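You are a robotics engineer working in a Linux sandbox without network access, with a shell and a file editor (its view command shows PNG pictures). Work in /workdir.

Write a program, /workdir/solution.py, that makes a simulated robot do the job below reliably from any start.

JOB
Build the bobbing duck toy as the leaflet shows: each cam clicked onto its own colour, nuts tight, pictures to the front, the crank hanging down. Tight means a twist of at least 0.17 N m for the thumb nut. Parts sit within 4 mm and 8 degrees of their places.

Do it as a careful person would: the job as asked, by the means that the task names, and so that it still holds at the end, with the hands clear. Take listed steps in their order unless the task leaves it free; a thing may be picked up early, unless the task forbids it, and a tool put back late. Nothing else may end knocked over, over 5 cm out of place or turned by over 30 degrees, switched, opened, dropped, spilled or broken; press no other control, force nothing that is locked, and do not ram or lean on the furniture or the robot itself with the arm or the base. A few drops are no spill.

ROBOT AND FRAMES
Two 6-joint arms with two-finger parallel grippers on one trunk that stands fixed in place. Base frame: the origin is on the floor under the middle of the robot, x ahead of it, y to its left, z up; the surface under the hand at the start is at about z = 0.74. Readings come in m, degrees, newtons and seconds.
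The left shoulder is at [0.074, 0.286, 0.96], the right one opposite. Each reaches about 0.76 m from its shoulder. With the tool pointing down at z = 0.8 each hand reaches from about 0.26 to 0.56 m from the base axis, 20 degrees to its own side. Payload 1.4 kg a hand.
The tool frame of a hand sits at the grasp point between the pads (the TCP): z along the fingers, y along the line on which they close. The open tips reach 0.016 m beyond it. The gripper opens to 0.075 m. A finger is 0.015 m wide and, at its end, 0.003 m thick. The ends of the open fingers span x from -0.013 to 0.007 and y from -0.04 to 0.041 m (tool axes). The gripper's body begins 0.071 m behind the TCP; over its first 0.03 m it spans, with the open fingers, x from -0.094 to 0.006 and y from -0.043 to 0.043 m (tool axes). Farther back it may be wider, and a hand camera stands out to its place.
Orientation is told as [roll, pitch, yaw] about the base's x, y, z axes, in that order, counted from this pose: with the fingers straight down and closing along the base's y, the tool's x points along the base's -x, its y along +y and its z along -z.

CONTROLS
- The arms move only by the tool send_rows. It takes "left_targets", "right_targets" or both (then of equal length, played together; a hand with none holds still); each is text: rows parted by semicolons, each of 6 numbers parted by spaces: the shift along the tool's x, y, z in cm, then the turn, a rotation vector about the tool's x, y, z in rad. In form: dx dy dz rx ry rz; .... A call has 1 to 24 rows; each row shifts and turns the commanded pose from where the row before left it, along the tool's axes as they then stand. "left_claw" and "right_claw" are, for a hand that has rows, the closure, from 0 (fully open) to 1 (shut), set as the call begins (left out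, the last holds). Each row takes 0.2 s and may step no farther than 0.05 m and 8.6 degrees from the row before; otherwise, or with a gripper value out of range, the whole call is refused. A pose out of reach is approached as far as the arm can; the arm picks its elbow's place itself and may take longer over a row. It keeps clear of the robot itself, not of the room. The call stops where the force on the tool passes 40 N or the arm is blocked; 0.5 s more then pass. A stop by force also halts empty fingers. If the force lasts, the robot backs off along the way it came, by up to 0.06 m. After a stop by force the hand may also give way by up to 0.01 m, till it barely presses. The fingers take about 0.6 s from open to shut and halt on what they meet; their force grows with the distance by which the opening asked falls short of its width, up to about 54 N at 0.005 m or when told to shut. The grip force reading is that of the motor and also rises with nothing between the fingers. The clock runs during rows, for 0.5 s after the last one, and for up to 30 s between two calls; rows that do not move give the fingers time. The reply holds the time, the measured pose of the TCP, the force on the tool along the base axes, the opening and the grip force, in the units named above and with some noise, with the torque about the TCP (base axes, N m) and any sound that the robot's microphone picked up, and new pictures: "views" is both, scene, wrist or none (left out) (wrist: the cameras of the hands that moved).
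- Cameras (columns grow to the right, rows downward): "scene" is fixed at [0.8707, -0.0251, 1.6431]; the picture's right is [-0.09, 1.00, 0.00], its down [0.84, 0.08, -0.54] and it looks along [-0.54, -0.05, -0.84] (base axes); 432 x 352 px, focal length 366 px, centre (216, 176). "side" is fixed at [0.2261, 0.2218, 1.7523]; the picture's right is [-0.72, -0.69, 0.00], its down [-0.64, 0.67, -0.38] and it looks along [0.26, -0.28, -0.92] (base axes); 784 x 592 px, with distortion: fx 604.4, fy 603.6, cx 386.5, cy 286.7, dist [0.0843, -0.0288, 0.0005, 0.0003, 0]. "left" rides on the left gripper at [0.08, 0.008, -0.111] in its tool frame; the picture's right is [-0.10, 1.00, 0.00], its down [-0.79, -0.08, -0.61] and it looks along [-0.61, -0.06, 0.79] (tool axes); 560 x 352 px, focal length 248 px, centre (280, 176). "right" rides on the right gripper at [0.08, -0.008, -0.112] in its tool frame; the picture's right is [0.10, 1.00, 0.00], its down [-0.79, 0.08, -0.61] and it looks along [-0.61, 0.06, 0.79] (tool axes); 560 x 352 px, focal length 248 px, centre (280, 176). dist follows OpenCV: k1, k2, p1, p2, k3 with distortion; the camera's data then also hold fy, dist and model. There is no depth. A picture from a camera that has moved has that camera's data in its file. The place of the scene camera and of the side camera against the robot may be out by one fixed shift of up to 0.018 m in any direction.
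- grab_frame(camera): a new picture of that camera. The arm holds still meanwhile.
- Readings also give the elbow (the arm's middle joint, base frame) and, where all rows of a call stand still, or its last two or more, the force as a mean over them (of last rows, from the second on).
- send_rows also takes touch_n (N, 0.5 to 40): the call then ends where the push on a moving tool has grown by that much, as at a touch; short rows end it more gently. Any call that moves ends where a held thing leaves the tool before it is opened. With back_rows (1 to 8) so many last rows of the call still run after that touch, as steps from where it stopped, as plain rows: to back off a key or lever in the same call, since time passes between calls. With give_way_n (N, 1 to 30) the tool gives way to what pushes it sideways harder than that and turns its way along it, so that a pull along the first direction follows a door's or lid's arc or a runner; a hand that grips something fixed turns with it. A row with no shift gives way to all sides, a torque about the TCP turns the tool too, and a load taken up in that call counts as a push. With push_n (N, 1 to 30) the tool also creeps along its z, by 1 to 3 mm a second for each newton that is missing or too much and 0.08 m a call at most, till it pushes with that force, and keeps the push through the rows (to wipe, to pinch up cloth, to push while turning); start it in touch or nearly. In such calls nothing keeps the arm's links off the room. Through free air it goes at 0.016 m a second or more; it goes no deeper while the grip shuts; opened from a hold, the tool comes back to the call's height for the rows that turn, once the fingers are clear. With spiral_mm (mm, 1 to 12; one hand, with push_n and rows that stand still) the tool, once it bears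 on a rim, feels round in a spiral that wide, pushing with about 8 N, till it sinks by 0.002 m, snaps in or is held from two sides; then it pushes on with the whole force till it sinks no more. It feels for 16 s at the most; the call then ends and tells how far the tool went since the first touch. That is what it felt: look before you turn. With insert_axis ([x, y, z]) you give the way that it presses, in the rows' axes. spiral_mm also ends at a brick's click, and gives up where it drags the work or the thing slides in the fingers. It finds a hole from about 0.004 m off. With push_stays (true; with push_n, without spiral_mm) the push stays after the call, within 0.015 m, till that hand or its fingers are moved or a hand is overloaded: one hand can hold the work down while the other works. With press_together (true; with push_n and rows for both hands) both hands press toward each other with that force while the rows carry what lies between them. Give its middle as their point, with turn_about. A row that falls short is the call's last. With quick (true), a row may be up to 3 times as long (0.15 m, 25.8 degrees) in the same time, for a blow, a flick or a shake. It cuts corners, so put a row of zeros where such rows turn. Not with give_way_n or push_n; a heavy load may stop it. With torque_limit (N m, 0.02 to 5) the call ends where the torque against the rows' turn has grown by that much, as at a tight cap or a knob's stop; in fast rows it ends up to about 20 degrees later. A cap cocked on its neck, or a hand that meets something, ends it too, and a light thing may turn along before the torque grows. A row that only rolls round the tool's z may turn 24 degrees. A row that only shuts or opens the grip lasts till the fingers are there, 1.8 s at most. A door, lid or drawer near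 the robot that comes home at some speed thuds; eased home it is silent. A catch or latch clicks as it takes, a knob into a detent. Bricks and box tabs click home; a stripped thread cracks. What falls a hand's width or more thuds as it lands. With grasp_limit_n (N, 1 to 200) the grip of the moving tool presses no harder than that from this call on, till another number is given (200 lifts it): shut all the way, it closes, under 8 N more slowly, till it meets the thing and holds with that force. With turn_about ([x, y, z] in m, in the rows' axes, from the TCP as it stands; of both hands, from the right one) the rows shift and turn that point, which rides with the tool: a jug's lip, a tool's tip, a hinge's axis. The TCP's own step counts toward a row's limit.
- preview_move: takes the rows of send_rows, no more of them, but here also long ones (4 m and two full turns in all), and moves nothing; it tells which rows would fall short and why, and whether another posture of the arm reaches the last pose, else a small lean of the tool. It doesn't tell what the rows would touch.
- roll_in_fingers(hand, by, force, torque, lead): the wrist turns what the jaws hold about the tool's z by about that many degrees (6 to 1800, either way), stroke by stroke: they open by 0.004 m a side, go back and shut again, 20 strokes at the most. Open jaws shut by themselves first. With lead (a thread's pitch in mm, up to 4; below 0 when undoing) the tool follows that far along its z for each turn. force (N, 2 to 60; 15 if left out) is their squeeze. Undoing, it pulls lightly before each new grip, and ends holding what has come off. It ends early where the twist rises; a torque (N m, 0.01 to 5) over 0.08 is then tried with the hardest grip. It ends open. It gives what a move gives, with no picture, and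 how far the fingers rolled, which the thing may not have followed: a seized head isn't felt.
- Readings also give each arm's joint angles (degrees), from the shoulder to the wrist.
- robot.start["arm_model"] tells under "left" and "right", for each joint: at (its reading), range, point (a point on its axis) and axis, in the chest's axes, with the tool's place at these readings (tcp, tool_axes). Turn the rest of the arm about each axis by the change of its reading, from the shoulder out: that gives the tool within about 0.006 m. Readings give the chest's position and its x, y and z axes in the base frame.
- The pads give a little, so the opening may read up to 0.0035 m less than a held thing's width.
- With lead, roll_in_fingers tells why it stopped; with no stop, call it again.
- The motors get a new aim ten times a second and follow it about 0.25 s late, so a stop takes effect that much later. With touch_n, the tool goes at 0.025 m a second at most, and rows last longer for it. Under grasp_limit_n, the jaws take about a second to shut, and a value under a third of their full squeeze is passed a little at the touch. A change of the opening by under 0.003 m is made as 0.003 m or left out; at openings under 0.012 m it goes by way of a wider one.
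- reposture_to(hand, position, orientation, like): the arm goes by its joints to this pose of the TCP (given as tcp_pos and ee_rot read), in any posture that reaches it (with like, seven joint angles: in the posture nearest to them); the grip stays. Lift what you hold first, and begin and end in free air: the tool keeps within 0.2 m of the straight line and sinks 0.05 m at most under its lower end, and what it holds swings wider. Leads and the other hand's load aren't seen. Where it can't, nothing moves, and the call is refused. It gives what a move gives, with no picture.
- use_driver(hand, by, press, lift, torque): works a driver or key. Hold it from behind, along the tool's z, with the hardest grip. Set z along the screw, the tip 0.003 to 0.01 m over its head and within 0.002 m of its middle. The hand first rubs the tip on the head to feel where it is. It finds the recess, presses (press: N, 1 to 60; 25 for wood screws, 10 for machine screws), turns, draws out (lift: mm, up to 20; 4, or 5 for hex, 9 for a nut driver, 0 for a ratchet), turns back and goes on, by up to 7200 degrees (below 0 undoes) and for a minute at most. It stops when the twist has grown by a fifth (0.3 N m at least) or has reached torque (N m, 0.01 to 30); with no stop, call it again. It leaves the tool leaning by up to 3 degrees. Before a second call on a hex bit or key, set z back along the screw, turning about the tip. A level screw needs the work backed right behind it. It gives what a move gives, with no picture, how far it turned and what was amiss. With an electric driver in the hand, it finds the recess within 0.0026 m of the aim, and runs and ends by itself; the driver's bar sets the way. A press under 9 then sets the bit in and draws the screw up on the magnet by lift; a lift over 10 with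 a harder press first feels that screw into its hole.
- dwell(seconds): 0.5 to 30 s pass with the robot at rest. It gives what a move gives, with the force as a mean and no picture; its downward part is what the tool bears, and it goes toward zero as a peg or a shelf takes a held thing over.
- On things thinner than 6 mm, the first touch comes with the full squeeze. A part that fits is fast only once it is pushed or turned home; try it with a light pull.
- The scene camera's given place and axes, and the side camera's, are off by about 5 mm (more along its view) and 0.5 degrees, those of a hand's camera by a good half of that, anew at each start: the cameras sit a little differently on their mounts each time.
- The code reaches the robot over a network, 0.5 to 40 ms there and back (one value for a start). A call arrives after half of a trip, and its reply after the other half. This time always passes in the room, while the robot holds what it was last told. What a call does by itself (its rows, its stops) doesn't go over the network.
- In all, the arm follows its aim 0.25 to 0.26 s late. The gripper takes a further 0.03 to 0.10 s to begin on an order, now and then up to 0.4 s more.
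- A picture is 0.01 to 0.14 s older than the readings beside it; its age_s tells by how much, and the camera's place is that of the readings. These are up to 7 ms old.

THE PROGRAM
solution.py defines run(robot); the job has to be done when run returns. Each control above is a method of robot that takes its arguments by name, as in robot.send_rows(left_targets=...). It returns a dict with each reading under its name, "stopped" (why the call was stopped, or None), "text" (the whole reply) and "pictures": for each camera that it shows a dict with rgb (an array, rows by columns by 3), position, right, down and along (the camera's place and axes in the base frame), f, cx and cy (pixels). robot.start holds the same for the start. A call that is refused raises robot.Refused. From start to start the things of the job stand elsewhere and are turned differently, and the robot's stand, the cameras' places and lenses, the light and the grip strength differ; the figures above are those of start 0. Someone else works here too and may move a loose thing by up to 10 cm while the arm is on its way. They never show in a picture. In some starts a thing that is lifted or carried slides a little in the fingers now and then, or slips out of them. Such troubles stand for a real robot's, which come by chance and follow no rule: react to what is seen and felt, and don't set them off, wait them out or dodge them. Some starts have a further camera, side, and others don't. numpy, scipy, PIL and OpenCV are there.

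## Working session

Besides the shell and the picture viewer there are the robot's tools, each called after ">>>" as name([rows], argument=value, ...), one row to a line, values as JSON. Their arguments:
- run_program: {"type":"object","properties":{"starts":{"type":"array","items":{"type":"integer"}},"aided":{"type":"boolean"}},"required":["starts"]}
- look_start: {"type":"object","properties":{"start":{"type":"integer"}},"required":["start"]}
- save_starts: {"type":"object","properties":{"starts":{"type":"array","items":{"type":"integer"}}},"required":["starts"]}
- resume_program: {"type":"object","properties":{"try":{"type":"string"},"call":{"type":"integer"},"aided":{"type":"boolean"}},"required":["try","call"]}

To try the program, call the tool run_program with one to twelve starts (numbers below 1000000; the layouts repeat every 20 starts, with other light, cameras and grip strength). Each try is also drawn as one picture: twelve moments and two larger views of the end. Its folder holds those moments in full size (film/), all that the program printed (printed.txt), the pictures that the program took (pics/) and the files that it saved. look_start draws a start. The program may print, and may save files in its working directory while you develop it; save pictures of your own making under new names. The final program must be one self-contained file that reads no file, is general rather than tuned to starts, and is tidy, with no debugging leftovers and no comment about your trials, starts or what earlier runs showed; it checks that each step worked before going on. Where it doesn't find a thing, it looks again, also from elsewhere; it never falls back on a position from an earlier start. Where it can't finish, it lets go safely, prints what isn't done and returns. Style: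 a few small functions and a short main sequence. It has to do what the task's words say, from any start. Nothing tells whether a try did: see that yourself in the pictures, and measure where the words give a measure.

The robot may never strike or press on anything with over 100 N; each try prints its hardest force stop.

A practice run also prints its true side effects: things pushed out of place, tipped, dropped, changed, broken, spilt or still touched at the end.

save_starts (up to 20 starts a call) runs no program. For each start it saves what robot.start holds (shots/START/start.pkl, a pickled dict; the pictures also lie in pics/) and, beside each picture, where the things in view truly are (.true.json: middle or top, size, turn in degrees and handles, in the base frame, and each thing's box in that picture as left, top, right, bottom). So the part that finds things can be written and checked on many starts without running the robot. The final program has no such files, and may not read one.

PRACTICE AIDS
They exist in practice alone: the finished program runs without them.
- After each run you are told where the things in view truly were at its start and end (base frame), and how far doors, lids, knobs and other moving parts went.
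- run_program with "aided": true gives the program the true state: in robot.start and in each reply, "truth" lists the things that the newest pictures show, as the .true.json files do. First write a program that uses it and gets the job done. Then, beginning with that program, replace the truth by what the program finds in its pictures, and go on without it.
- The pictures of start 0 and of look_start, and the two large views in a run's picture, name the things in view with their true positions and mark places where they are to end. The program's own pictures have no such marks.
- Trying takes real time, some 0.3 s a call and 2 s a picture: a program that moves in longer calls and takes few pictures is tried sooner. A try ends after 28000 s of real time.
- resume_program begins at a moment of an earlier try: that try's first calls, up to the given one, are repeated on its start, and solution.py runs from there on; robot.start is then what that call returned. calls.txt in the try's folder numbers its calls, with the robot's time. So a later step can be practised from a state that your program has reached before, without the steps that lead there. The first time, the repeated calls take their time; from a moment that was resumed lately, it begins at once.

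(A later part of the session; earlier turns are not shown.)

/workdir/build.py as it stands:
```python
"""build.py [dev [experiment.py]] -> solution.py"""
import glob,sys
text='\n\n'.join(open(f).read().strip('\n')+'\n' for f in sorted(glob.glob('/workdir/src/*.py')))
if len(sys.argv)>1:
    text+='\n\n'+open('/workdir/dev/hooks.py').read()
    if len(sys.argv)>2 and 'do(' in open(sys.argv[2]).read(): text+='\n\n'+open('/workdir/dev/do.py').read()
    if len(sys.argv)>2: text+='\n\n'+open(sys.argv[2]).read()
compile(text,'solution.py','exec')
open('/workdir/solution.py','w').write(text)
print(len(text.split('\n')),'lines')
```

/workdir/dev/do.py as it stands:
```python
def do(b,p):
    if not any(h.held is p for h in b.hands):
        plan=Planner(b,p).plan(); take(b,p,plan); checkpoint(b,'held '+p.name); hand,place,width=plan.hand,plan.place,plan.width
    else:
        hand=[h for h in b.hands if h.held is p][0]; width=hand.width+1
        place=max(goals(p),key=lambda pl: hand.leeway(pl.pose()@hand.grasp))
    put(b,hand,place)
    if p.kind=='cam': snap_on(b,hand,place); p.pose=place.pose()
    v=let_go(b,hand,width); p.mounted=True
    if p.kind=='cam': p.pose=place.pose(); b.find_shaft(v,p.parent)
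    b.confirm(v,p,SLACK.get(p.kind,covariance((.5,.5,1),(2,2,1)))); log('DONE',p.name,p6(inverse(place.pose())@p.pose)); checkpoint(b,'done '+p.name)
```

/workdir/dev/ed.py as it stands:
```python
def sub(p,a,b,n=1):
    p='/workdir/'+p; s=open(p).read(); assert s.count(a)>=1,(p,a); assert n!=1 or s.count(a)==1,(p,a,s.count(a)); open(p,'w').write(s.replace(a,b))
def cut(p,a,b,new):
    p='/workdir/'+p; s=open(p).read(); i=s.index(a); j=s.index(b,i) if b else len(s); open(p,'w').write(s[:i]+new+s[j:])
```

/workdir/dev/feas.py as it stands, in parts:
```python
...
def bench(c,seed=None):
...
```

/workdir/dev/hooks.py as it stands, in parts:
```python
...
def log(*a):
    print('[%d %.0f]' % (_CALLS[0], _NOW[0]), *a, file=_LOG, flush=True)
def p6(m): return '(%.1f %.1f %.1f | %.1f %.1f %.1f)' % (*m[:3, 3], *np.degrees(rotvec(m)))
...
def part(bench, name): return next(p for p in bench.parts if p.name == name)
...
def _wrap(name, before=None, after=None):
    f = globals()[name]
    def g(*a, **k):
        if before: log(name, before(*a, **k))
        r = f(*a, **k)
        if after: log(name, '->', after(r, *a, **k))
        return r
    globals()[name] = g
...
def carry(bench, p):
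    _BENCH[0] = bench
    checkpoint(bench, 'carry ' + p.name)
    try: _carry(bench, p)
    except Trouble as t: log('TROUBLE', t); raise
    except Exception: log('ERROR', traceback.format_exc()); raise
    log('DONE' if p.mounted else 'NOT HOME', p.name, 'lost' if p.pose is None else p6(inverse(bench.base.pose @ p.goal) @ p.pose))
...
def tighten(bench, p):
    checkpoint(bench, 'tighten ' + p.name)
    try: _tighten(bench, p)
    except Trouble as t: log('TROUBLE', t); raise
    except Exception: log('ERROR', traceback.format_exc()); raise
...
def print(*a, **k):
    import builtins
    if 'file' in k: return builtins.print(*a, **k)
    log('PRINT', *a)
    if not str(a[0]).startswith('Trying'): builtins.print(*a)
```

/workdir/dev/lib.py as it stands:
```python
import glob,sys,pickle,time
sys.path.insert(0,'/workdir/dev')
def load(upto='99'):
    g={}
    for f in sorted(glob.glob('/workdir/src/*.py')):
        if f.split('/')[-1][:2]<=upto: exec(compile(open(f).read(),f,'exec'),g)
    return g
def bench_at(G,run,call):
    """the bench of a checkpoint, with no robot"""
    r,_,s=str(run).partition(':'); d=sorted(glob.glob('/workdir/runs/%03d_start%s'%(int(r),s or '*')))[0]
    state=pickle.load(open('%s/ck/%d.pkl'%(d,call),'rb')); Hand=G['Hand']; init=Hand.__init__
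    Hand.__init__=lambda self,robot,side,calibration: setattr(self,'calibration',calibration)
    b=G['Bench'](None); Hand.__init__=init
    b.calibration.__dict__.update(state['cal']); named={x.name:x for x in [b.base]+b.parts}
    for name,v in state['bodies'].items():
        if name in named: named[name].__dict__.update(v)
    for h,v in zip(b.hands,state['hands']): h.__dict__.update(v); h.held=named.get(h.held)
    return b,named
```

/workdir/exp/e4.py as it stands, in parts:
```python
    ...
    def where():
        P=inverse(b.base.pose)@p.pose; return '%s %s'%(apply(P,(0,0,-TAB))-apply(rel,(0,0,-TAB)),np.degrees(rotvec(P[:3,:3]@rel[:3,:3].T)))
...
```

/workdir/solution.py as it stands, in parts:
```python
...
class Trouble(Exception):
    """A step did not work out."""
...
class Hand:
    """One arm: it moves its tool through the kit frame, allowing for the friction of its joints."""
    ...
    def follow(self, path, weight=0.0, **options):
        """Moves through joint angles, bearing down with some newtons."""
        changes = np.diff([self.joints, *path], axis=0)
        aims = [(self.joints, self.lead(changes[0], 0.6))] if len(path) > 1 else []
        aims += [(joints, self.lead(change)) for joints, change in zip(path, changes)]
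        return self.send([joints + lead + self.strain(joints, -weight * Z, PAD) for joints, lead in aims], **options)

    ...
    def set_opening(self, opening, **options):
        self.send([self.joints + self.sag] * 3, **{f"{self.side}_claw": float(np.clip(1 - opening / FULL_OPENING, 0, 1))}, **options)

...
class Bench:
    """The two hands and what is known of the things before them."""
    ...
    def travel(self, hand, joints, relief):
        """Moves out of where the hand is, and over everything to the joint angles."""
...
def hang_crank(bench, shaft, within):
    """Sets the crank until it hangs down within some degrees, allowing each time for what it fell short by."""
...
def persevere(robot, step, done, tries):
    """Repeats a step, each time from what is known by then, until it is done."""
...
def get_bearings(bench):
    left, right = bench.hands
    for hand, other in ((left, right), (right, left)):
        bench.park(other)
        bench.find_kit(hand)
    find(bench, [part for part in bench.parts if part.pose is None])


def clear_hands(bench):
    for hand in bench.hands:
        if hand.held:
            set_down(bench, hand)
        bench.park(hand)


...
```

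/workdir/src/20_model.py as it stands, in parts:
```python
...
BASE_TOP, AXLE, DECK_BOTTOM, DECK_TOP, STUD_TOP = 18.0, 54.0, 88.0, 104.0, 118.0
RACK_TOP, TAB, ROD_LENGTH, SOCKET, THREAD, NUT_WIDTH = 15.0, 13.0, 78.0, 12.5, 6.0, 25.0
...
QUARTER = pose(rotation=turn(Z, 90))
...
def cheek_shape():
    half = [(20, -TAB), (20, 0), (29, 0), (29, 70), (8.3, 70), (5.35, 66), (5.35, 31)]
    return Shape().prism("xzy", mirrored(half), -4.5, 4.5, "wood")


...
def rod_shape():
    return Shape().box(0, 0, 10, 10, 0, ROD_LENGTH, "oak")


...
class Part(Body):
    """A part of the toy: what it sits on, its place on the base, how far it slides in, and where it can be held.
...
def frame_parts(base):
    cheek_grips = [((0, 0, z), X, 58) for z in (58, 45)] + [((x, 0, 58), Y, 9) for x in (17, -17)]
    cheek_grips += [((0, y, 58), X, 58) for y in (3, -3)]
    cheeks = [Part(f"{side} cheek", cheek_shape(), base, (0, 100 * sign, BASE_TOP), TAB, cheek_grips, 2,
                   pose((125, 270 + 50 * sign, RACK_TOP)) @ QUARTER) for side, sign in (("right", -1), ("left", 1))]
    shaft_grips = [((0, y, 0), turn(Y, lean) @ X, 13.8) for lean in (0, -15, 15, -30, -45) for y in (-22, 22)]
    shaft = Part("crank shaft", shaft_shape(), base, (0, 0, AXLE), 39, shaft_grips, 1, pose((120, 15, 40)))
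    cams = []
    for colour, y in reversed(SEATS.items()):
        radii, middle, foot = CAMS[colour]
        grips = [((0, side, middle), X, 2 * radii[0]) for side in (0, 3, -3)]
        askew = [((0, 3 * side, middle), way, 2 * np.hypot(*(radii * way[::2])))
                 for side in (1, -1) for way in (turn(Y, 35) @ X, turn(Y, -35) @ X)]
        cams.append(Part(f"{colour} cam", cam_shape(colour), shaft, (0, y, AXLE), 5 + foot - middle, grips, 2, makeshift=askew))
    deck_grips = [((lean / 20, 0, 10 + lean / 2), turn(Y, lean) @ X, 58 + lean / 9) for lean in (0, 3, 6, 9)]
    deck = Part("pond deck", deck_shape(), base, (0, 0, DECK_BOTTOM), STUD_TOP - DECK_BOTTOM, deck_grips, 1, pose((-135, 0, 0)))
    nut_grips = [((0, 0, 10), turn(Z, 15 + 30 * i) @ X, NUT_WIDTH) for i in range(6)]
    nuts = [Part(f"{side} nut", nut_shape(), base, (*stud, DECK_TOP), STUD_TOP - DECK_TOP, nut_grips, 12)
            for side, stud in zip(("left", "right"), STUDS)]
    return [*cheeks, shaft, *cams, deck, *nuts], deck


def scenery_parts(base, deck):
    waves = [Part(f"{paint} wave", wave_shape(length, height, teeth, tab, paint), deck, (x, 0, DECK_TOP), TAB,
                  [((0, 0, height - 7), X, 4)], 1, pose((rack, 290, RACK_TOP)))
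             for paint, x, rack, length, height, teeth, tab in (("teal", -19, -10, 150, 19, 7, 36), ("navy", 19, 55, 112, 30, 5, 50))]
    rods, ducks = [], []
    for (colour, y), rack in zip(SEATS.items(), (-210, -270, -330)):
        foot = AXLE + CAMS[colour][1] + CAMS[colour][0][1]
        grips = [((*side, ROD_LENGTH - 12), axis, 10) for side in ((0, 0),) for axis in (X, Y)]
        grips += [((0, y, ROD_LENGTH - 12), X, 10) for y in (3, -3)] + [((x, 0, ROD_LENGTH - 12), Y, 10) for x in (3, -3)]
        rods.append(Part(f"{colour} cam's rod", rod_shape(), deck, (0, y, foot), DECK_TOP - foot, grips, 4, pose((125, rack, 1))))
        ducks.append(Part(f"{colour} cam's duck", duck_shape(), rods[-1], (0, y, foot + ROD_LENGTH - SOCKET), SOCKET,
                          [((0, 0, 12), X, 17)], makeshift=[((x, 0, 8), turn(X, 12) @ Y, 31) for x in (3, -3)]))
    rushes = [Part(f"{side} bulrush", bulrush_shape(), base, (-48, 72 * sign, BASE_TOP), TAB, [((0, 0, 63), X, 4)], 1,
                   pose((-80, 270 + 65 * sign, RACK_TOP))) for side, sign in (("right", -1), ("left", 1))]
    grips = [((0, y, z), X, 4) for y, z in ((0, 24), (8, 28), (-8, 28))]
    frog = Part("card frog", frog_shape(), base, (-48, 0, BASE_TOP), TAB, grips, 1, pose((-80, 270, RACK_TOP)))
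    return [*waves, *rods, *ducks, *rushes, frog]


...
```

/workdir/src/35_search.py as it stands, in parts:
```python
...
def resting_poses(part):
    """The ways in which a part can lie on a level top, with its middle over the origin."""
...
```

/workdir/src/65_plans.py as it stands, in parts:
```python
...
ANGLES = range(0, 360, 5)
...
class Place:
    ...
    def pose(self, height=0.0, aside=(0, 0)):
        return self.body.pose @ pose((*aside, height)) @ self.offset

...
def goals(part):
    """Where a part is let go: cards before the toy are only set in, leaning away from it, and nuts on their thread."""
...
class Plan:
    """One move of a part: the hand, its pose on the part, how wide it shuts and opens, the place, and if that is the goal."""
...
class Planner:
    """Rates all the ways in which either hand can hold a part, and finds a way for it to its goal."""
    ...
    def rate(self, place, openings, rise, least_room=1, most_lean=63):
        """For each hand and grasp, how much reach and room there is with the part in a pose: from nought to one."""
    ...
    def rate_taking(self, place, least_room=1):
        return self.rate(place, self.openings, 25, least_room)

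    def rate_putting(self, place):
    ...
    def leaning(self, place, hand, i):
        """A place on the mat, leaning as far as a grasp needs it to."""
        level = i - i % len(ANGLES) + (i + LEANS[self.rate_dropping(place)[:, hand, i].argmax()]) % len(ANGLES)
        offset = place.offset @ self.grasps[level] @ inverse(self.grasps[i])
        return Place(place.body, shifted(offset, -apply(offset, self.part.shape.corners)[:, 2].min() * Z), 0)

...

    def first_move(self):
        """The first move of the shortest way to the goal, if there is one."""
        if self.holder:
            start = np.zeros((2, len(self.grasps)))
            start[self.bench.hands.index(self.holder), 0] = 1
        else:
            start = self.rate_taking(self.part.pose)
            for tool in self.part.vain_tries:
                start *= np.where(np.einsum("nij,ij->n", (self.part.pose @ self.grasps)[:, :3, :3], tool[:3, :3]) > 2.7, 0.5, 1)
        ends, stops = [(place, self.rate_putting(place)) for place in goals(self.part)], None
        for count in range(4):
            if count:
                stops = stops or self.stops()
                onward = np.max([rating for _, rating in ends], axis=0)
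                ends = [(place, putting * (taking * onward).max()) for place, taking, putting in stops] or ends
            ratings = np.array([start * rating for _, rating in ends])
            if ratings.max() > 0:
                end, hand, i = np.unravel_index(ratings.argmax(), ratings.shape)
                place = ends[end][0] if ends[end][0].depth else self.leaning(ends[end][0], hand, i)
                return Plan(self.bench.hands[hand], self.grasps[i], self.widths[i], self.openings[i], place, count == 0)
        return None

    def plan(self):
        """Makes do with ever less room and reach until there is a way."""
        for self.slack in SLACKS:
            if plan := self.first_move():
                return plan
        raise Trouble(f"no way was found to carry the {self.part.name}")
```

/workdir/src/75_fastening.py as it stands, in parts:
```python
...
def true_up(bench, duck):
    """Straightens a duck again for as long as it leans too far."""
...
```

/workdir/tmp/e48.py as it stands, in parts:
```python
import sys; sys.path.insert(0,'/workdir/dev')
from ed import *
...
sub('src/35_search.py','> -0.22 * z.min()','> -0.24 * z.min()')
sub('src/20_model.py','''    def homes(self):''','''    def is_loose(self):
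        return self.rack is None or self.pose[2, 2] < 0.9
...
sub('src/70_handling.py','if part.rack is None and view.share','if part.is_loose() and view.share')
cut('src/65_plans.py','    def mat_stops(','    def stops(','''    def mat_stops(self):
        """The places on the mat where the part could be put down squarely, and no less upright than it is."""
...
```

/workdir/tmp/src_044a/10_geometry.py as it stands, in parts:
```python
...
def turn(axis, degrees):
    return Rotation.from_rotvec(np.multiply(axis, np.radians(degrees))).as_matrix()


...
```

```bash
cd /workdir; for r in 043_start42 043_start44 035_start0 036_start13; do echo == $r; grep -B9 -A6 "TROUBLE.*slipped" runs/$r/log.txt | grep -v "LOOK\|   fit\|PRINT" | cut -c1-190; done; for r in 043_start47 043_start48 036_start1 036_start9; do echo == $r; grep -B9 "TROUBLE.*has slid" runs/$r/log.txt | grep -v "LOOK\|PRINT" | tail -5| cut -c1-150; done
```

```text
== 043_start42
[180 310] CHECKPOINT carry pond deck call 180
[180 310] take pond deck right w58 lean 10 leeway 22
[189 325] take -> width 57.3/57.3 grasp off (0.5 0.0 0.0 | 0.0 -0.0 0.0)
[189 325] put pond deck -> base (0.0 0.0 88.0 | 0.0 0.0 0.0)
[190 328] STOPPED send_rows stopped in row 10 (right hand): the held thing left the tool; the commanded pose is now the measured one
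[191 329] TROUBLE the pond deck slipped out of the fingers
[191 329] CHECKPOINT carry pond deck call 191
[193 334]    search pond deck none least 0.00 0.1s
[197 347]    search pond deck none least 0.00 2.2s
== 043_start44
[433 798] CHECKPOINT carry right nut call 433
[433 798] take right nut right w25 lean 0 leeway 16
[443 819] take -> width 23.3/23.3 grasp off (-0.4 -0.0 0.8 | 0.0 0.0 -0.0)
[443 819] put right nut -> base (16.0 -80.0 110.0 | -0.0 -0.0 -150.0)
[444 824] STOPPED send_rows stopped in row 19 (right hand): the held thing left the tool; the commanded pose is now the measured one
[445 824] TROUBLE the right nut slipped out of the fingers
[445 824] CHECKPOINT carry right nut call 445
[447 827]    search right nut (-100.1 -203.0 1.0 | -0.0 0.0 -0.8) least 0.00 0.5s
[447 827] take right nut right w25 lean 0 leeway 22
== 035_start0
[518 760] slide_in -> True (-4.9 3.3 -2.7 | 0.3 0.6 0.4)
[519 761] STOPPED send_rows stopped in row 4 (left hand): the torque grew by the amount asked; the commanded pose is now the measured one
[520 762] roll -> 25 False twist 0.04
[521 764] roll -> 5 True twist 0.06
[522 765] roll -> 5 True twist 0.04
[523 766] roll -> 10 True twist 0.07
[523 766] stroke -> 20 height 6.0 twist 0.07
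[526 772] roll -> -210 True twist 0.00
[531 780] TROUBLE the left nut slipped out of the fingers
[531 780] CHECKPOINT carry left nut call 531
[533 784]    search left nut none 0.5s
[535 790]    search left nut none 0.4s
== 036_start13
[850 1398] TROUBLE the green cam's duck has slid in the fingers
[850 1398] CHECKPOINT carry green cam's duck call 850
[850 1398] put green cam's duck -> mat (-93.3 -149.5 8.5 | 69.3 69.3 -69.3)
[855 1429] STOPPED send_rows stopped in row 3 (right hand): the held thing left the tool; the commanded pose is now the measured one
[856 1430] TROUBLE the green cam's duck slipped out of the fingers
[856 1430] CHECKPOINT carry green cam's duck call 856
[858 1436]    search green cam's duck none 1.8s
[860 1443]    search green cam's duck (-73.8 -136.1 0.0 | 0.1 -0.0 135.0) 0.9s
== 043_start47
[390 712]    fit right nut NO 0.55/46 (0.0 0.0 0.0 | 0.0 0.0 0.0) s0
[390 712]    fit right nut NO 0.63/46 (0.0 0.0 0.0 | 0.0 0.0 0.0) s0
[393 717]    fit right nut NO 0.53/46 (0.0 0.0 0.0 | 0.0 0.0 0.0) s0
[393 717]    fit right nut ok 0.73/44 (-0.5 0.7 -4.9 | -1.7 -1.7 -0.0) s2
[393 717] TROUBLE the right nut has slid in the fingers
== 043_start48
[781 1359] take -> width 16.4/16.4 grasp off (0.2 0.0 0.7 | 0.0 0.0 0.0)
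[781 1359] put blue cam's duck -> blue cam's rod (0.0 0.0 65.5 | 0.0 0.0 0.0)
[783 1365]    fit blue cam's duck NO 0.22/67 (0.0 0.0 0.0 | 0.0 0.0 0.0) s0
[783 1365]    fit blue cam's duck ok 0.86/67 (0.1 0.4 -1.4 | -8.3 -0.1 0.2) s1
[783 1365] TROUBLE the blue cam's duck has slid in the fingers
== 036_start1
[791 1307] take -> width 3.5/3.5 grasp off (0.7 0.0 -0.3 | 0.0 -0.1 0.0)
[791 1307] put navy wave -> pond deck (19.0 0.0 16.0 | 0.0 0.0 0.0)
[793 1310]    fit navy wave NO 0.50/121 (0.0 0.0 0.0 | 0.0 0.0 0.0) s0
[793 1310]    fit navy wave ok 0.75/128 (0.1 -0.3 4.2 | 5.5 1.1 0.3) s2
[793 1310] TROUBLE the navy wave has slid in the fingers
== 036_start9
[770 1139]    fit red cam ok 0.69/30 (0.1 -0.4 1.6 | 2.7 -0.3 -0.3) s1
[770 1139]    fit red cam ok 0.74/26 (-0.0 -0.5 0.8 | 6.6 -0.8 -0.3) s1
[770 1139]    fit red cam ok 0.70/25 (-0.0 -1.1 0.6 | 3.4 -0.4 -0.1) s1
[770 1139]    fit red cam ok 0.65/26 (0.0 -0.5 0.1 | 13.0 -1.5 -0.5) s1
[770 1139] TROUBLE the red cam has slid in the fingers
```

```bash
cd /workdir && cat > tmp/e49.py <<'EOF'
import sys; sys.path.insert(0,'/workdir/dev')
from ed import *
cut('src/20_model.py','    cheek_grips = [','    shaft_grips','''    cheek_grips = [((0, 0, z), X, 58) for z in (58, 45)] + [((x, 0, 58), Y, 9) for x in (17, -17)] + [((0, 3, 58), X, 58)]
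    cheeks = [Part(f"{side} cheek", cheek_shape(), base, (0, 100 * sign, BASE_TOP), TAB, cheek_grips, 2,
                   pose((125, 270 + 50 * sign, RACK_TOP)) @ QUARTER, [((0, 3, z), X, 58) for z in (32, 8)])
              for side, sign in (("right", -1), ("left", 1))]
''')
cut('src/20_model.py','        grips = [((*side, ROD_LENGTH','        ducks.append','''        grips = [((0, y, ROD_LENGTH - 12), axis, 10) for y, axis in ((0, X), (0, Y), (3, X))]
        rods.append(Part(f"{colour} cam's rod", rod_shape(), deck, (0, y, foot), DECK_TOP - foot, grips, 4, pose((125, rack, 1)),
                         [((0, 3, z), X, 10) for z in (39, 12)]))
''')
EOF
python3 tmp/e49.py; cd dev; (timeout 570 python3 mcd.py 0 10 cheek nut:1 cam:0 > ../tmp/m1.txt 2>&1 & timeout 570 python3 mcd.py 0 10 rod duck:0 duck:1 duck:4 > ../tmp/m2.txt 2>&1; wait; cat ../tmp/m1.txt ../tmp/m2.txt)
```

```text
cheek  46s -6,-18 NONE | 76,87 NONE | 133,245 NONE | 80,76 NONE | 101,420 l | 79,3 NONE | 143,405 l | 59,171 ll | 78,32 NONE | 77,8 NONE
rod  110s 66,-185 r | 27,-271 rr | 61,-181 rr | 56,-110 rr | 70,-163 r | 75,-73 rr | 2,-156 rr | 59,-275 rr | 101,-26 rr | 100,-219 NONE
```

```bash
cd /workdir/dev; (timeout 500 python3 -m cProfile -s tottime mcd.py 0 1 nut:1 | head -22 | cut -c1-130 > ../tmp/m1.txt 2>&1 & timeout 500 python3 mcd.py 0 1 duck:0 duck:1 cam:0 > ../tmp/m2.txt 2>&1; wait; cat ../tmp/m1.txt ../tmp/m2.txt)
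```

```text
nut 1 96s -118,-186 NONE
         30903294 function calls (30886472 primitive calls) in 96.727 seconds

   Ordered by: internal time

   ncalls  tottime  percall  cumtime  percall filename:lineno(function)
   704241   29.296    0.000   29.426    0.000 10_geometry.py:21(apply)
   232479   16.321    0.000   18.375    0.000 50_planning.py:47(cells)
   689432    8.437    0.000    8.437    0.000 {method 'take' of 'numpy.ndarray' objects}
    78526    5.730    0.000    6.904    0.000 40_kinematics.py:29(joints_for)
   689432    3.772    0.000   13.640    0.000 50_planning.py:58(<lambda>)
  1417415    3.496    0.000    3.496    0.000 {method 'reduce' of 'numpy.ufunc' objects}
    71458    3.046    0.000   13.165    0.000 40_kinematics.py:16(forward)
   431469    2.907    0.000    2.907    0.000 10_geometry.py:13(turn)
     1767    2.396    0.001   94.906    0.054 65_plans.py:68(rate)
   235622    1.344    0.000    2.980    0.000 _linalg.py:557(inv)
   613577    1.211    0.000    1.211    0.000 {method 'astype' of 'numpy.ndarray' objects}
    71456    1.039    0.000   24.423    0.000 45_hand.py:120(allowed)
   659143    1.034    0.000    1.426    0.000 _twodim_base_impl.py:176(eye)
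    71631    0.991    0.000    3.411    0.000 numeric.py:1556(cross)
   659044    0.871    0.000    2.297    0.000 10_geometry.py:7(pose)
   631869    0.833    0.000    0.833    0.000 {built-in method builtins.round}
duck 0 40s -50,-178 NONE
duck 1 42s -50,-178 NONE
cam 0 22s 11,-253 rr
```

```bash
cd /workdir/dev; cat > /tmp/v.py <<'EOF'
import sys; sys.path.insert(0,'/workdir/dev')
from feas import *
b,B=bench((409,-10))
for q in b.parts[:14]: q.pose=q.goal; q.mounted=True
for nm,grips in (("red cam's duck",None),('left nut',[((0,0,10),turn(Z,165)@X,25),((0,0,6),turn(Z,165)@X,25),((1.3,4.8,6),turn(Z,165)@X,25)]),('blue cam',None)):
    p=B[nm]; P=Planner(b,p,grips); n=len(P.grasps)//(4*len(ANGLES))
    def angs(r): 
        r=r.reshape(2,n,2,2,len(ANGLES)).max((0,3))
        return ' '.join('g%d%s[%s]'%(g,'+-'[s],(lambda a:'%d..%d'%(min(a),max(a)))([(a+180)%360-180 for a,v in zip(ANGLES,r[g,s]) if v>0])) for g in range(n) for s in range(2) if r[g,s].max()>0)
    for rest in resting_poses(p):
        if abs(rest[2,2]-round(rest[2,2]))>.01: continue
        print(nm,rest[2,:3].round(1),'take',angs(np.max([P.rate_taking(pose((40,-250,0),turn(Z,y))@rest) for y in range(0,360,30)],axis=0)))
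        print('     put',angs(np.max([P.rate(pose((40,-250,0),turn(Z,y))@rest,P.widths+5,8,3) for y in range(0,360,30)],axis=0)))
EOF
python3 /tmp/v.py
```

```text
red cam's duck [-1.  0.  0.] take g1+[-100..-70] g1-[80..110] g2+[-140..-55] g2-[40..125]
     put g1+[-100..-70] g1-[80..110] g2+[-140..-55] g2-[40..125]
red cam's duck [1. 0. 0.] take g1+[40..125] g1-[-140..-55] g2+[80..110] g2-[-100..-70]
     put g1+[40..130] g1-[-140..-55] g2+[80..110] g2-[-100..-70]
red cam's duck [0. 0. 1.] take g0+[-50..40] g0-[-50..40]
     put g0+[-50..40] g0-[-50..40]
left nut [0. 0. 1.] take g0+[-45..35] g0-[-45..35] g1+[-20..30] g1-[-20..30] g2+[-20..30] g2-[-20..35]
     put g0+[-45..35] g0-[-45..35] g1+[-20..35] g1-[-20..35] g2+[-20..30] g2-[-20..35]
left nut [ 0.  0. -1.] take g1+[-180..175] g1-[-180..175] g2+[-180..175] g2-[-180..175]
     put g1+[-180..175] g1-[-180..175] g2+[-180..175] g2-[-180..175]
left nut [0.3 1.  0. ] take g0+[40..125] g0-[-140..-55] g1+[40..125] g1-[-140..-55] g2+[40..125] g2-[-140..-55]
     put g0+[40..125] g0-[-140..-55] g1+[40..125] g1-[-140..-55] g2+[40..130] g2-[-140..-50]
blue cam [0. 1. 0.] take g0+[-95..-80] g0-[85..100] g1+[-135..-50] g1-[45..130] g3+[-135..-50] g3-[45..130] g4+[-135..-50] g4-[45..130]
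     put g0+[-95..-80] g0-[85..100] g1+[-135..-50] g1-[45..130] g3+[-135..-50] g3-[45..130] g4+[-135..-50] g4-[45..130]
blue cam [0. 0. 1.] take g0+[-50..45] g0-[-50..45] g1+[-50..45] g1-[-50..45] g2+[-50..45] g2-[-50..45]
     put g0+[-50..45] g0-[-50..45] g1+[-50..45] g1-[-50..45] g2+[-50..45] g2-[-50..45]
```

```bash
cd /workdir && cat > tmp/e50.py <<'EOF'
import sys; sys.path.insert(0,'/workdir/dev')
from ed import *
sub('src/20_model.py','makeshift=[((x, 0, 8), turn(X, 12) @ Y, 31) for x in (3, -3)]','makeshift=[((x, 2, 22.6), turn(X, 2.6) @ Y, 41) for x in (2, -2)]')
sub('src/20_model.py','''STUD_TOP - DECK_TOP, nut_grips, 12)
''','''STUD_TOP - DECK_TOP, nut_grips, 12,
                 makeshift=[((0, 0, 6), way, width) for _, way, width in nut_grips])
''')
cut('src/65_plans.py','    def first_move(','    def plan(','''    def rate_starting(self):
        """How well each hand can have the part in each grasp to begin with, for each of its symmetries."""
        if self.holder:
            starts = np.zeros((1, 2, len(self.grasps)))
            starts[0, self.bench.hands.index(self.holder), 0] = 1
            return starts
        poses = np.array([self.part.pose @ symmetry for symmetry in self.part.symmetries])
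        starts = np.array([self.rate_taking(place) for place in poses])
        for tool in self.part.vain_tries:
            alike = np.einsum("snij,ij->sn", (poses[:, None] @ self.grasps)[..., :3, :3], tool[:3, :3]) > 2.7
            starts *= np.where(alike, 0.5, 1)[:, None]
        return starts

    def first_move(self):
        """The first move of the shortest way to the goal, if there is one."""
        starts, ends, stops = self.rate_starting(), [(place, self.rate_putting(place)) for place in goals(self.part)], None
        for count in range(5):
            if count:
                stops = stops or self.stops()
                onward = np.max([rating for _, rating in ends], axis=0)
                ends = [(place, putting * (taking * onward).max()) for place, taking, putting in stops] or ends
            ratings = np.array([starts.max(0) * rating for _, rating in ends])
            if ratings.max() > 0:
                end, hand, i = np.unravel_index(ratings.argmax(), ratings.shape)
                self.part.pose = self.part.pose @ self.part.symmetries[starts[:, hand, i].argmax()]
                place = ends[end][0] if ends[end][0].depth else self.leaning(ends[end][0], hand, i)
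                return Plan(self.bench.hands[hand], self.grasps[i], self.widths[i], self.openings[i], place, count == 0)
        return None

''')
EOF
python3 tmp/e50.py; cd dev; (timeout 570 python3 mcd.py 0 3 nut:1 > ../tmp/m1.txt 2>&1 & timeout 570 python3 mcd.py 0 8 duck:0 > ../tmp/m2.txt 2>&1; wait; cat ../tmp/m1.txt ../tmp/m2.txt)
```

```text
nut 1 233s -118,-186 rl | -95,-193 rl | 65,92 lrl
duck 0 269s -50,-178 rrr | -1,-172 rr | -15,-194 rr | -16,-198 rl | -5,-170 NONE | -49,-271 rr | -57,-162 rr | -62,-245 rr
```

```bash
cd /workdir && cat > exp/e20.py <<'EOF'
DROPS={'60':('nut','rod','duck'),'61':('rod','duck'),'62':('cam','duck'),'63':('cam','nut','rod'),'65':('rod','duck','nut'),'67':('cheek','cam')}
def arm_drops(kinds,seed):
    rng=np.random.default_rng(seed); dropped=set(); travel=Bench.travel; follow=Hand.follow
    def _travel(self,hand,joints,relief):
        p=hand.held
        if p and p.kind in kinds and p.name not in dropped:
            dropped.add(p.name)
            def _follow(h,path,*a,**k):
                Hand.follow=follow
                fine=[j for a_,b_ in zip(path,path[1:]) for j in np.linspace(a_,b_,int(np.degrees(np.abs(b_-a_).max())/3)+2)[1:]]
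                follow(h,fine[:max(1,int(len(fine)*rng.uniform(.2,.8)))]); log('DROP',p.name,p6(p.pose))
                h.set_opening(h.width+12); h.set_opening(0); raise Trouble('not dropped')
            Hand.follow=_follow
        return travel(self,hand,joints,relief)
    Bench.travel=_travel
def experiment(robot):
    s=os.getcwd().split('start')[-1]; kinds=DROPS.get(s,('rod','duck')); arm_drops(kinds,int(s))
    bench=Bench(robot); get_bearings(bench); shaft=part(bench,'crank shaft')
    last=max(i for i,p in enumerate(bench.parts) if p.kind in kinds)
    for p in bench.parts[:last+1]:
        if p.kind=='wave' and s in('61','62') or p.parent in bench.parts and not p.parent.mounted: continue
        if p.kind=='deck': persevere(robot, lambda: hang_crank(bench, shaft, 3), lambda: True, 2)
        ok=persevere(robot, lambda: carry(bench, p), lambda: p.mounted, 8)
        if not ok:
            print('FAILED',p.name); persevere(robot, lambda: clear_hands(bench), lambda: True, 3)
            if p.kind in('cheek','shaft','deck'): return
        if p.kind=='nut' and ok and s=='60': persevere(robot, lambda: tighten(bench, p), lambda: p.tight, 3)
    for duck in (p for p in bench.parts if p.kind=='duck' and p.mounted):
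        persevere(robot, lambda: true_up(bench, duck), lambda: duck.tight, 2)
    persevere(robot, lambda: clear_hands(bench), lambda: True, 3)
EOF
cat >> dev/hooks.py <<'EOF'
_wrap('duck_offset', None, lambda r, b, d: '%s %s' % (d.name, np.round(r, 1)))
EOF
python3 build.py dev exp/e20.py && python3 -c "import runpy; runpy.run_path('solution.py')"; cat dev/sm.py
```

```text
2357 lines
"""sm.py RUN [starts]: compact summary"""
import sys,glob,re
for d in sorted(glob.glob('/workdir/runs/%03d_start*'%int(sys.argv[1])),key=lambda d:int(d.split('start')[1])):
    if len(sys.argv)>2 and d.split('start')[1] not in sys.argv[2:]: continue
    out=[];pecks=0;last=None;n=0
    for l in open(d+'/log.txt'):
        m=re.match(r'\[(\d+) (\d+)\] (.*)',l)
        if not m: continue
        c,t,x=m.groups()
        if x.startswith('hook_on [') or x.startswith('slide_in [') and 'cam' not in cur.split()[-1:]: pecks+=1
        if x.startswith('CHECKPOINT'): cur=x.split(' call')[0]
        s=None
        if x.startswith('DONE'): s=''.join(w[:4] if i else w[0] for i,w in enumerate(x[5:].split(' (')[0].replace("cam's ",'').split()))+'%d'%pecks; pecks=0
        elif x.startswith('NOT HOME'): s='\n  [%s] %s p%d'%(c,x,pecks); pecks=0
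        elif x.startswith(('TROUBLE','ERROR')): s='\n  [%s] %s p%d'%(c,x.replace('TROUBLE ','!'),pecks); pecks=0
        elif x.startswith('END'): s='\n  t=%s %s'%(t,x)
        elif x.startswith('SOUND') and 'snap' not in x: s='<%s>'%x[15:-2]
        elif x.startswith('STOPPED'): s='<stop@%s>'%c
        if s and s.split('] ')[-1]==last and s.startswith('\n'): out.append('+')
        elif s: out.append(s); last=s.split('] ')[-1]
    print('==',d.split('/')[-1],*out)
```

>>> run_program(starts=[60,61,62,63,65,67])

```text
start 60: the program ran to its end; ended at 2620 s after 1179 calls; force stops 0; side effects: none; picture: runs/044_start60/film.png
truly, at the start (base frame, m): side cheek middle [0.534, 0.26, 0.792], turned -90.0 degrees; side cheek middle [0.534, 0.16, 0.792], turned -90.0 degrees; crankshaft middle [0.529, -0.061, 0.778], turned -90.0 degrees; pond deck middle [0.274, -0.06, 0.757], turned -90.0 degrees; push rod middle [0.534, -0.27, 0.789], turned -90.0 degrees; rod duck middle [0.374, -0.259, 0.765], turned -90.0 degrees; push rod middle [0.534, -0.33, 0.789], turned -90.0 degrees; rod duck middle [0.368, -0.314, 0.765], turned 160.0 degrees; push rod middle [0.534, -0.39, 0.789], turned -90.0 degrees; rod duck middle [0.374, -0.403, 0.765], turned -90.0 degrees; teal wave crest middle [0.399, 0.23, 0.767], turned -90.0 degrees; blue wave crest middle [0.464, 0.23, 0.772], turned -90.0 degrees; bulrush middle [0.329, 0.275, 0.793], turned -90.0 degrees; bulrush middle [0.329, 0.145, 0.793], turned -90.0 degrees; card frog middle [0.329, 0.21, 0.774], turned -90.0 degrees; red cam middle [0.459, -0.395, 0.765], turned -90.0 degrees
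truly, at the end (base frame, m): side cheek middle [0.409, 0.039, 0.795], turned -180.0 degrees; side cheek middle [0.41, -0.161, 0.795], turned -180.0 degrees; crankshaft middle [0.409, -0.076, 0.792], turned -90.0 degrees; pond deck middle [0.409, -0.061, 0.845], turned -90.0 degrees; push rod middle [0.41, -0.017, 0.866], turned -90.0 degrees; rod duck middle [0.387, -0.266, 0.765], turned -138.0 degrees; push rod middle [0.447, -0.102, 0.806], turned -90.0 degrees; rod duck middle [0.412, -0.016, 0.908], turned -90.0 degrees; push rod middle [0.465, -0.177, 0.788], turned -89.0 degrees; rod duck middle [0.374, -0.403, 0.765], turned -90.0 degrees; teal wave crest middle [0.39, -0.061, 0.856], turned -90.0 degrees; blue wave crest middle [0.428, -0.061, 0.861], turned -90.0 degrees; bulrush middle [0.329, 0.275, 0.793], turned -90.0 degrees; bulrush middle [0.329, 0.145, 0.793], turned -90.0 degrees; card frog middle [0.329, 0.21, 0.774], turned -90.0 degrees; red cam middle [0.409, -0.016, 0.811], turned -90.0 degrees
FAILED green cam's rod
FAILED blue cam's rod

start 61: the program ran to its end; ended at 1117 s after 512 calls; force stops 0; side effects: none; picture: runs/044_start61/film.png
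truly, at the start (base frame, m): side cheek middle [0.534, 0.36, 0.792], turned -90.0 degrees; side cheek middle [0.534, 0.26, 0.792], turned -90.0 degrees; crankshaft middle [0.529, 0.039, 0.778], turned -90.0 degrees; pond deck middle [0.274, 0.04, 0.757], turned -90.0 degrees; push rod middle [0.534, -0.17, 0.789], turned -90.0 degrees; rod duck middle [0.368, -0.175, 0.765], turned -112.0 degrees; push rod middle [0.534, -0.23, 0.789], turned -90.0 degrees; rod duck middle [0.391, -0.231, 0.765], turned 156.0 degrees; push rod middle [0.534, -0.29, 0.789], turned -90.0 degrees; rod duck middle [0.36, -0.292, 0.765], turned 6.0 degrees; teal wave crest middle [0.399, 0.33, 0.767], turned -90.0 degrees; blue wave crest middle [0.464, 0.33, 0.772], turned -90.0 degrees; bulrush middle [0.329, 0.375, 0.793], turned -90.0 degrees; bulrush middle [0.329, 0.245, 0.793], turned -90.0 degrees; card frog middle [0.329, 0.31, 0.774], turned -90.0 degrees; red cam middle [0.459, -0.295, 0.765], turned -90.0 degrees
truly, at the end (base frame, m): side cheek middle [0.409, 0.14, 0.795], turned 180.0 degrees; side cheek middle [0.408, -0.06, 0.795], turned 180.0 degrees; crankshaft middle [0.409, 0.025, 0.792], turned -90.0 degrees; pond deck middle [0.408, 0.04, 0.845], turned -90.0 degrees; push rod middle [0.5, -0.064, 0.788], turned -53.0 degrees; rod duck middle [0.431, -0.11, 0.762], turned 72.0 degrees; push rod middle [0.467, -0.041, 0.788], turned -27.0 degrees; rod duck middle [0.391, -0.231, 0.765], turned 156.0 degrees; push rod middle [0.407, -0.004, 0.855], turned -90.0 degrees; rod duck middle [0.36, -0.292, 0.765], turned 6.0 degrees; teal wave crest middle [0.399, 0.33, 0.767], turned -90.0 degrees; blue wave crest middle [0.464, 0.33, 0.772], turned -90.0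 degrees; bulrush middle [0.329, 0.375, 0.793], turned -90.0 degrees; bulrush middle [0.329, 0.245, 0.793], turned -90.0 degrees; card frog middle [0.329, 0.31, 0.774], turned -90.0 degrees; red cam middle [0.409, 0.086, 0.811], turned -90.0 degrees
FAILED red cam's rod
FAILED green cam's rod
FAILED blue cam's duck

start 62: the program ran to its end; ended at 2252 s after 1328 calls; force stops 0; side effects: none; picture: runs/044_start62/film.png
truly, at the start (base frame, m): side cheek middle [0.534, 0.31, 0.792], turned -90.0 degrees; side cheek middle [0.534, 0.21, 0.792], turned -90.0 degrees; crankshaft middle [0.529, -0.011, 0.778], turned -90.0 degrees; pond deck middle [0.274, -0.01, 0.757], turned -90.0 degrees; push rod middle [0.534, -0.22, 0.789], turned -90.0 degrees; rod duck middle [0.374, -0.209, 0.765], turned -90.0 degrees; push rod middle [0.534, -0.28, 0.789], turned -90.0 degrees; rod duck middle [0.38, -0.272, 0.765], turned -108.0 degrees; push rod middle [0.534, -0.34, 0.789], turned -90.0 degrees; rod duck middle [0.374, -0.353, 0.765], turned -90.0 degrees; teal wave crest middle [0.399, 0.28, 0.767], turned -90.0 degrees; blue wave crest middle [0.464, 0.28, 0.772], turned -90.0 degrees; bulrush middle [0.329, 0.325, 0.793], turned -90.0 degrees; bulrush middle [0.329, 0.195, 0.793], turned -90.0 degrees; card frog middle [0.329, 0.26, 0.774], turned -90.0 degrees; red cam middle [0.459, -0.345, 0.765], turned -90.0 degrees
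truly, at the end (base frame, m): side cheek middle [0.408, 0.09, 0.795], turned 180.0 degrees; side cheek middle [0.407, -0.11, 0.795], turned 180.0 degrees; crankshaft middle [0.407, -0.025, 0.792], turned -90.0 degrees; pond deck middle [0.409, -0.01, 0.845], turned -90.0 degrees; push rod middle [0.409, 0.035, 0.847], turned -90.0 degrees; rod duck middle [0.409, -0.054, 0.889], turned -90.0 degrees; push rod middle [0.41, -0.011, 0.858], turned -90.0 degrees; rod duck middle [0.41, 0.036, 0.889], turned -90.0 degrees; push rod middle [0.409, -0.055, 0.847], turned 0.0 degrees; rod duck middle [0.413, -0.009, 0.9], turned -90.0 degrees; teal wave crest middle [0.399, 0.28, 0.767], turned -90.0 degrees; blue wave crest middle [0.464, 0.28, 0.772], turned -90.0 degrees; bulrush middle [0.329, 0.325, 0.793], turned -90.0 degrees; bulrush middle [0.329, 0.195, 0.793], turned -90.0 degrees; card frog middle [0.329, 0.26, 0.774], turned -90.0 degrees; red cam middle [0.602, -0.075, 0.745], turned 68.0 degrees
FAILED blue cam
FAILED red cam
FAILED red cam's duck
FAILED blue cam's duck

start 63: the program ran to its end; ended at 2325 s after 1022 calls; force stops 0; side effects: none; picture: runs/044_start63/film.png
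truly, at the start (base frame, m): side cheek middle [0.484, 0.41, 0.792], turned -90.0 degrees; side cheek middle [0.484, 0.31, 0.792], turned -90.0 degrees; crankshaft middle [0.479, 0.089, 0.778], turned -90.0 degrees; pond deck middle [0.224, 0.09, 0.757], turned -90.0 degrees; push rod middle [0.484, -0.12, 0.789], turned -90.0 degrees; rod duck middle [0.324, -0.109, 0.765], turned -90.0 degrees; push rod middle [0.484, -0.18, 0.789], turned -90.0 degrees; rod duck middle [0.341, -0.183, 0.765], turned -36.0 degrees; push rod middle [0.484, -0.24, 0.789], turned -90.0 degrees; rod duck middle [0.314, -0.243, 0.765], turned 145.0 degrees; teal wave crest middle [0.349, 0.38, 0.767], turned -90.0 degrees; blue wave crest middle [0.414, 0.38, 0.772], turned -90.0 degrees; bulrush middle [0.279, 0.425, 0.793], turned -90.0 degrees; bulrush middle [0.279, 0.295, 0.793], turned -90.0 degrees; card frog middle [0.279, 0.36, 0.774], turned -90.0 degrees; red cam middle [0.409, -0.245, 0.765], turned -90.0 degrees
truly, at the end (base frame, m): side cheek middle [0.359, 0.19, 0.795], turned 0.0 degrees; side cheek middle [0.359, -0.01, 0.795], turned -180.0 degrees; crankshaft middle [0.354, 0.074, 0.793], turned -90.0 degrees; pond deck middle [0.36, 0.091, 0.845], turned -89.0 degrees; push rod middle [0.361, 0.046, 0.856], turned -89.0 degrees; rod duck middle [0.324, -0.109, 0.765], turned -90.0 degrees; push rod middle [0.36, 0.091, 0.859], turned -179.0 degrees; rod duck middle [0.338, -0.176, 0.765], turned -48.0 degrees; push rod middle [0.496, -0.134, 0.769], turned -180.0 degrees; rod duck middle [0.314, -0.243, 0.765], turned 145.0 degrees; teal wave crest middle [0.34, 0.091, 0.856], turned -89.0 degrees; blue wave crest middle [0.378, 0.091, 0.861], turned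 -89.0 degrees; bulrush middle [0.279, 0.425, 0.793], turned -90.0 degrees; bulrush middle [0.279, 0.295, 0.793], turned -90.0 degrees; card frog middle [0.279, 0.36, 0.774], turned -90.0 degrees; red cam middle [0.362, 0.135, 0.81], turned 90.0 degrees
FAILED red cam's rod

start 65: the program ran to its end; ended at 1241 s after 615 calls; force stops 0; side effects: none; picture: runs/044_start65/film.png
truly, at the start (base frame, m): side cheek middle [0.484, 0.26, 0.792], turned -90.0 degrees; side cheek middle [0.484, 0.16, 0.792], turned -90.0 degrees; crankshaft middle [0.479, -0.061, 0.778], turned -90.0 degrees; pond deck middle [0.224, -0.06, 0.757], turned -90.0 degrees; push rod middle [0.484, -0.27, 0.789], turned -90.0 degrees; rod duck middle [0.324, -0.259, 0.765], turned -90.0 degrees; push rod middle [0.484, -0.33, 0.789], turned -90.0 degrees; rod duck middle [0.313, -0.318, 0.765], turned 20.0 degrees; push rod middle [0.484, -0.39, 0.789], turned -90.0 degrees; rod duck middle [0.324, -0.403, 0.765], turned -90.0 degrees; teal wave crest middle [0.349, 0.23, 0.767], turned -90.0 degrees; blue wave crest middle [0.414, 0.23, 0.772], turned -90.0 degrees; bulrush middle [0.279, 0.275, 0.793], turned -90.0 degrees; bulrush middle [0.279, 0.145, 0.793], turned -90.0 degrees; card frog middle [0.279, 0.21, 0.774], turned -90.0 degrees; red cam middle [0.409, -0.395, 0.765], turned -90.0 degrees
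truly, at the end (base frame, m): side cheek middle [0.359, 0.04, 0.795], turned 180.0 degrees; side cheek middle [0.359, -0.16, 0.795], turned -180.0 degrees; crankshaft middle [0.359, -0.075, 0.792], turned -90.0 degrees; pond deck middle [0.358, -0.06, 0.845], turned -90.0 degrees; push rod middle [0.357, -0.015, 0.866], turned 0.0 degrees; rod duck middle [0.357, -0.215, 0.769], turned -88.0 degrees; push rod middle [0.358, -0.06, 0.858], turned -180.0 degrees; rod duck middle [0.317, -0.316, 0.765], turned 25.0 degrees; push rod middle [0.449, -0.117, 0.754], turned 65.0 degrees; rod duck middle [0.356, -0.014, 0.908], turned -90.0 degrees; teal wave crest middle [0.339, -0.061, 0.856], turned -90.0 degrees; blue wave crest middle [0.377, -0.06, 0.861], turned -90.0 degrees; bulrush middle [0.279, 0.275, 0.793], turned -90.0 degrees; bulrush middle [0.279, 0.145, 0.793], turned -90.0 degrees; card frog middle [0.279, 0.21, 0.774], turned -90.0 degrees; red cam middle [0.359, -0.014, 0.811], turned 90.0 degrees
FAILED blue cam's rod
FAILED green cam's duck

start 67: the program ran to its end; ended at 195 s after 62 calls; force stops 0; side effects: none; picture: runs/044_start67/film.png
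truly, at the start (base frame, m): side cheek middle [0.484, 0.21, 0.792], turned -90.0 degrees; side cheek middle [0.484, 0.11, 0.792], turned -90.0 degrees; crankshaft middle [0.479, -0.111, 0.778], turned -90.0 degrees; pond deck middle [0.224, -0.11, 0.757], turned -90.0 degrees; push rod middle [0.484, -0.32, 0.789], turned -90.0 degrees; rod duck middle [0.309, -0.3, 0.765], turned -67.0 degrees; push rod middle [0.484, -0.38, 0.789], turned -90.0 degrees; rod duck middle [0.332, -0.368, 0.765], turned -90.0 degrees; push rod middle [0.484, -0.44, 0.789], turned -90.0 degrees; rod duck middle [0.324, -0.453, 0.765], turned -90.0 degrees; teal wave crest middle [0.349, 0.18, 0.767], turned -90.0 degrees; blue wave crest middle [0.414, 0.18, 0.772], turned -90.0 degrees; bulrush middle [0.279, 0.225, 0.793], turned -90.0 degrees; bulrush middle [0.279, 0.095, 0.793], turned -90.0 degrees; card frog middle [0.279, 0.16, 0.774], turned -90.0 degrees; red cam middle [0.409, -0.445, 0.765], turned -90.0 degrees
truly, at the end (base frame, m): side cheek middle [0.484, 0.21, 0.792], turned -90.0 degrees; side cheek middle [0.445, -0.115, 0.778], turned -82.0 degrees; crankshaft middle [0.479, -0.11, 0.778], turned -90.0 degrees; pond deck middle [0.224, -0.11, 0.757], turned -90.0 degrees; push rod middle [0.484, -0.32, 0.789], turned -90.0 degrees; rod duck middle [0.309, -0.3, 0.765], turned -67.0 degrees; push rod middle [0.484, -0.38, 0.789], turned -90.0 degrees; rod duck middle [0.332, -0.368, 0.765], turned -89.0 degrees; push rod middle [0.484, -0.44, 0.789], turned -90.0 degrees; rod duck middle [0.324, -0.453, 0.765], turned -90.0 degrees; teal wave crest middle [0.349, 0.18, 0.767], turned -90.0 degrees; blue wave crest middle [0.414, 0.18, 0.772], turned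 -90.0 degrees; bulrush middle [0.279, 0.225, 0.793], turned -90.0 degrees; bulrush middle [0.279, 0.095, 0.793], turned -90.0 degrees; card frog middle [0.279, 0.16, 0.774], turned -90.0 degrees; red cam middle [0.409, -0.445, 0.765], turned -90.0 degrees
FAILED right cheek
```

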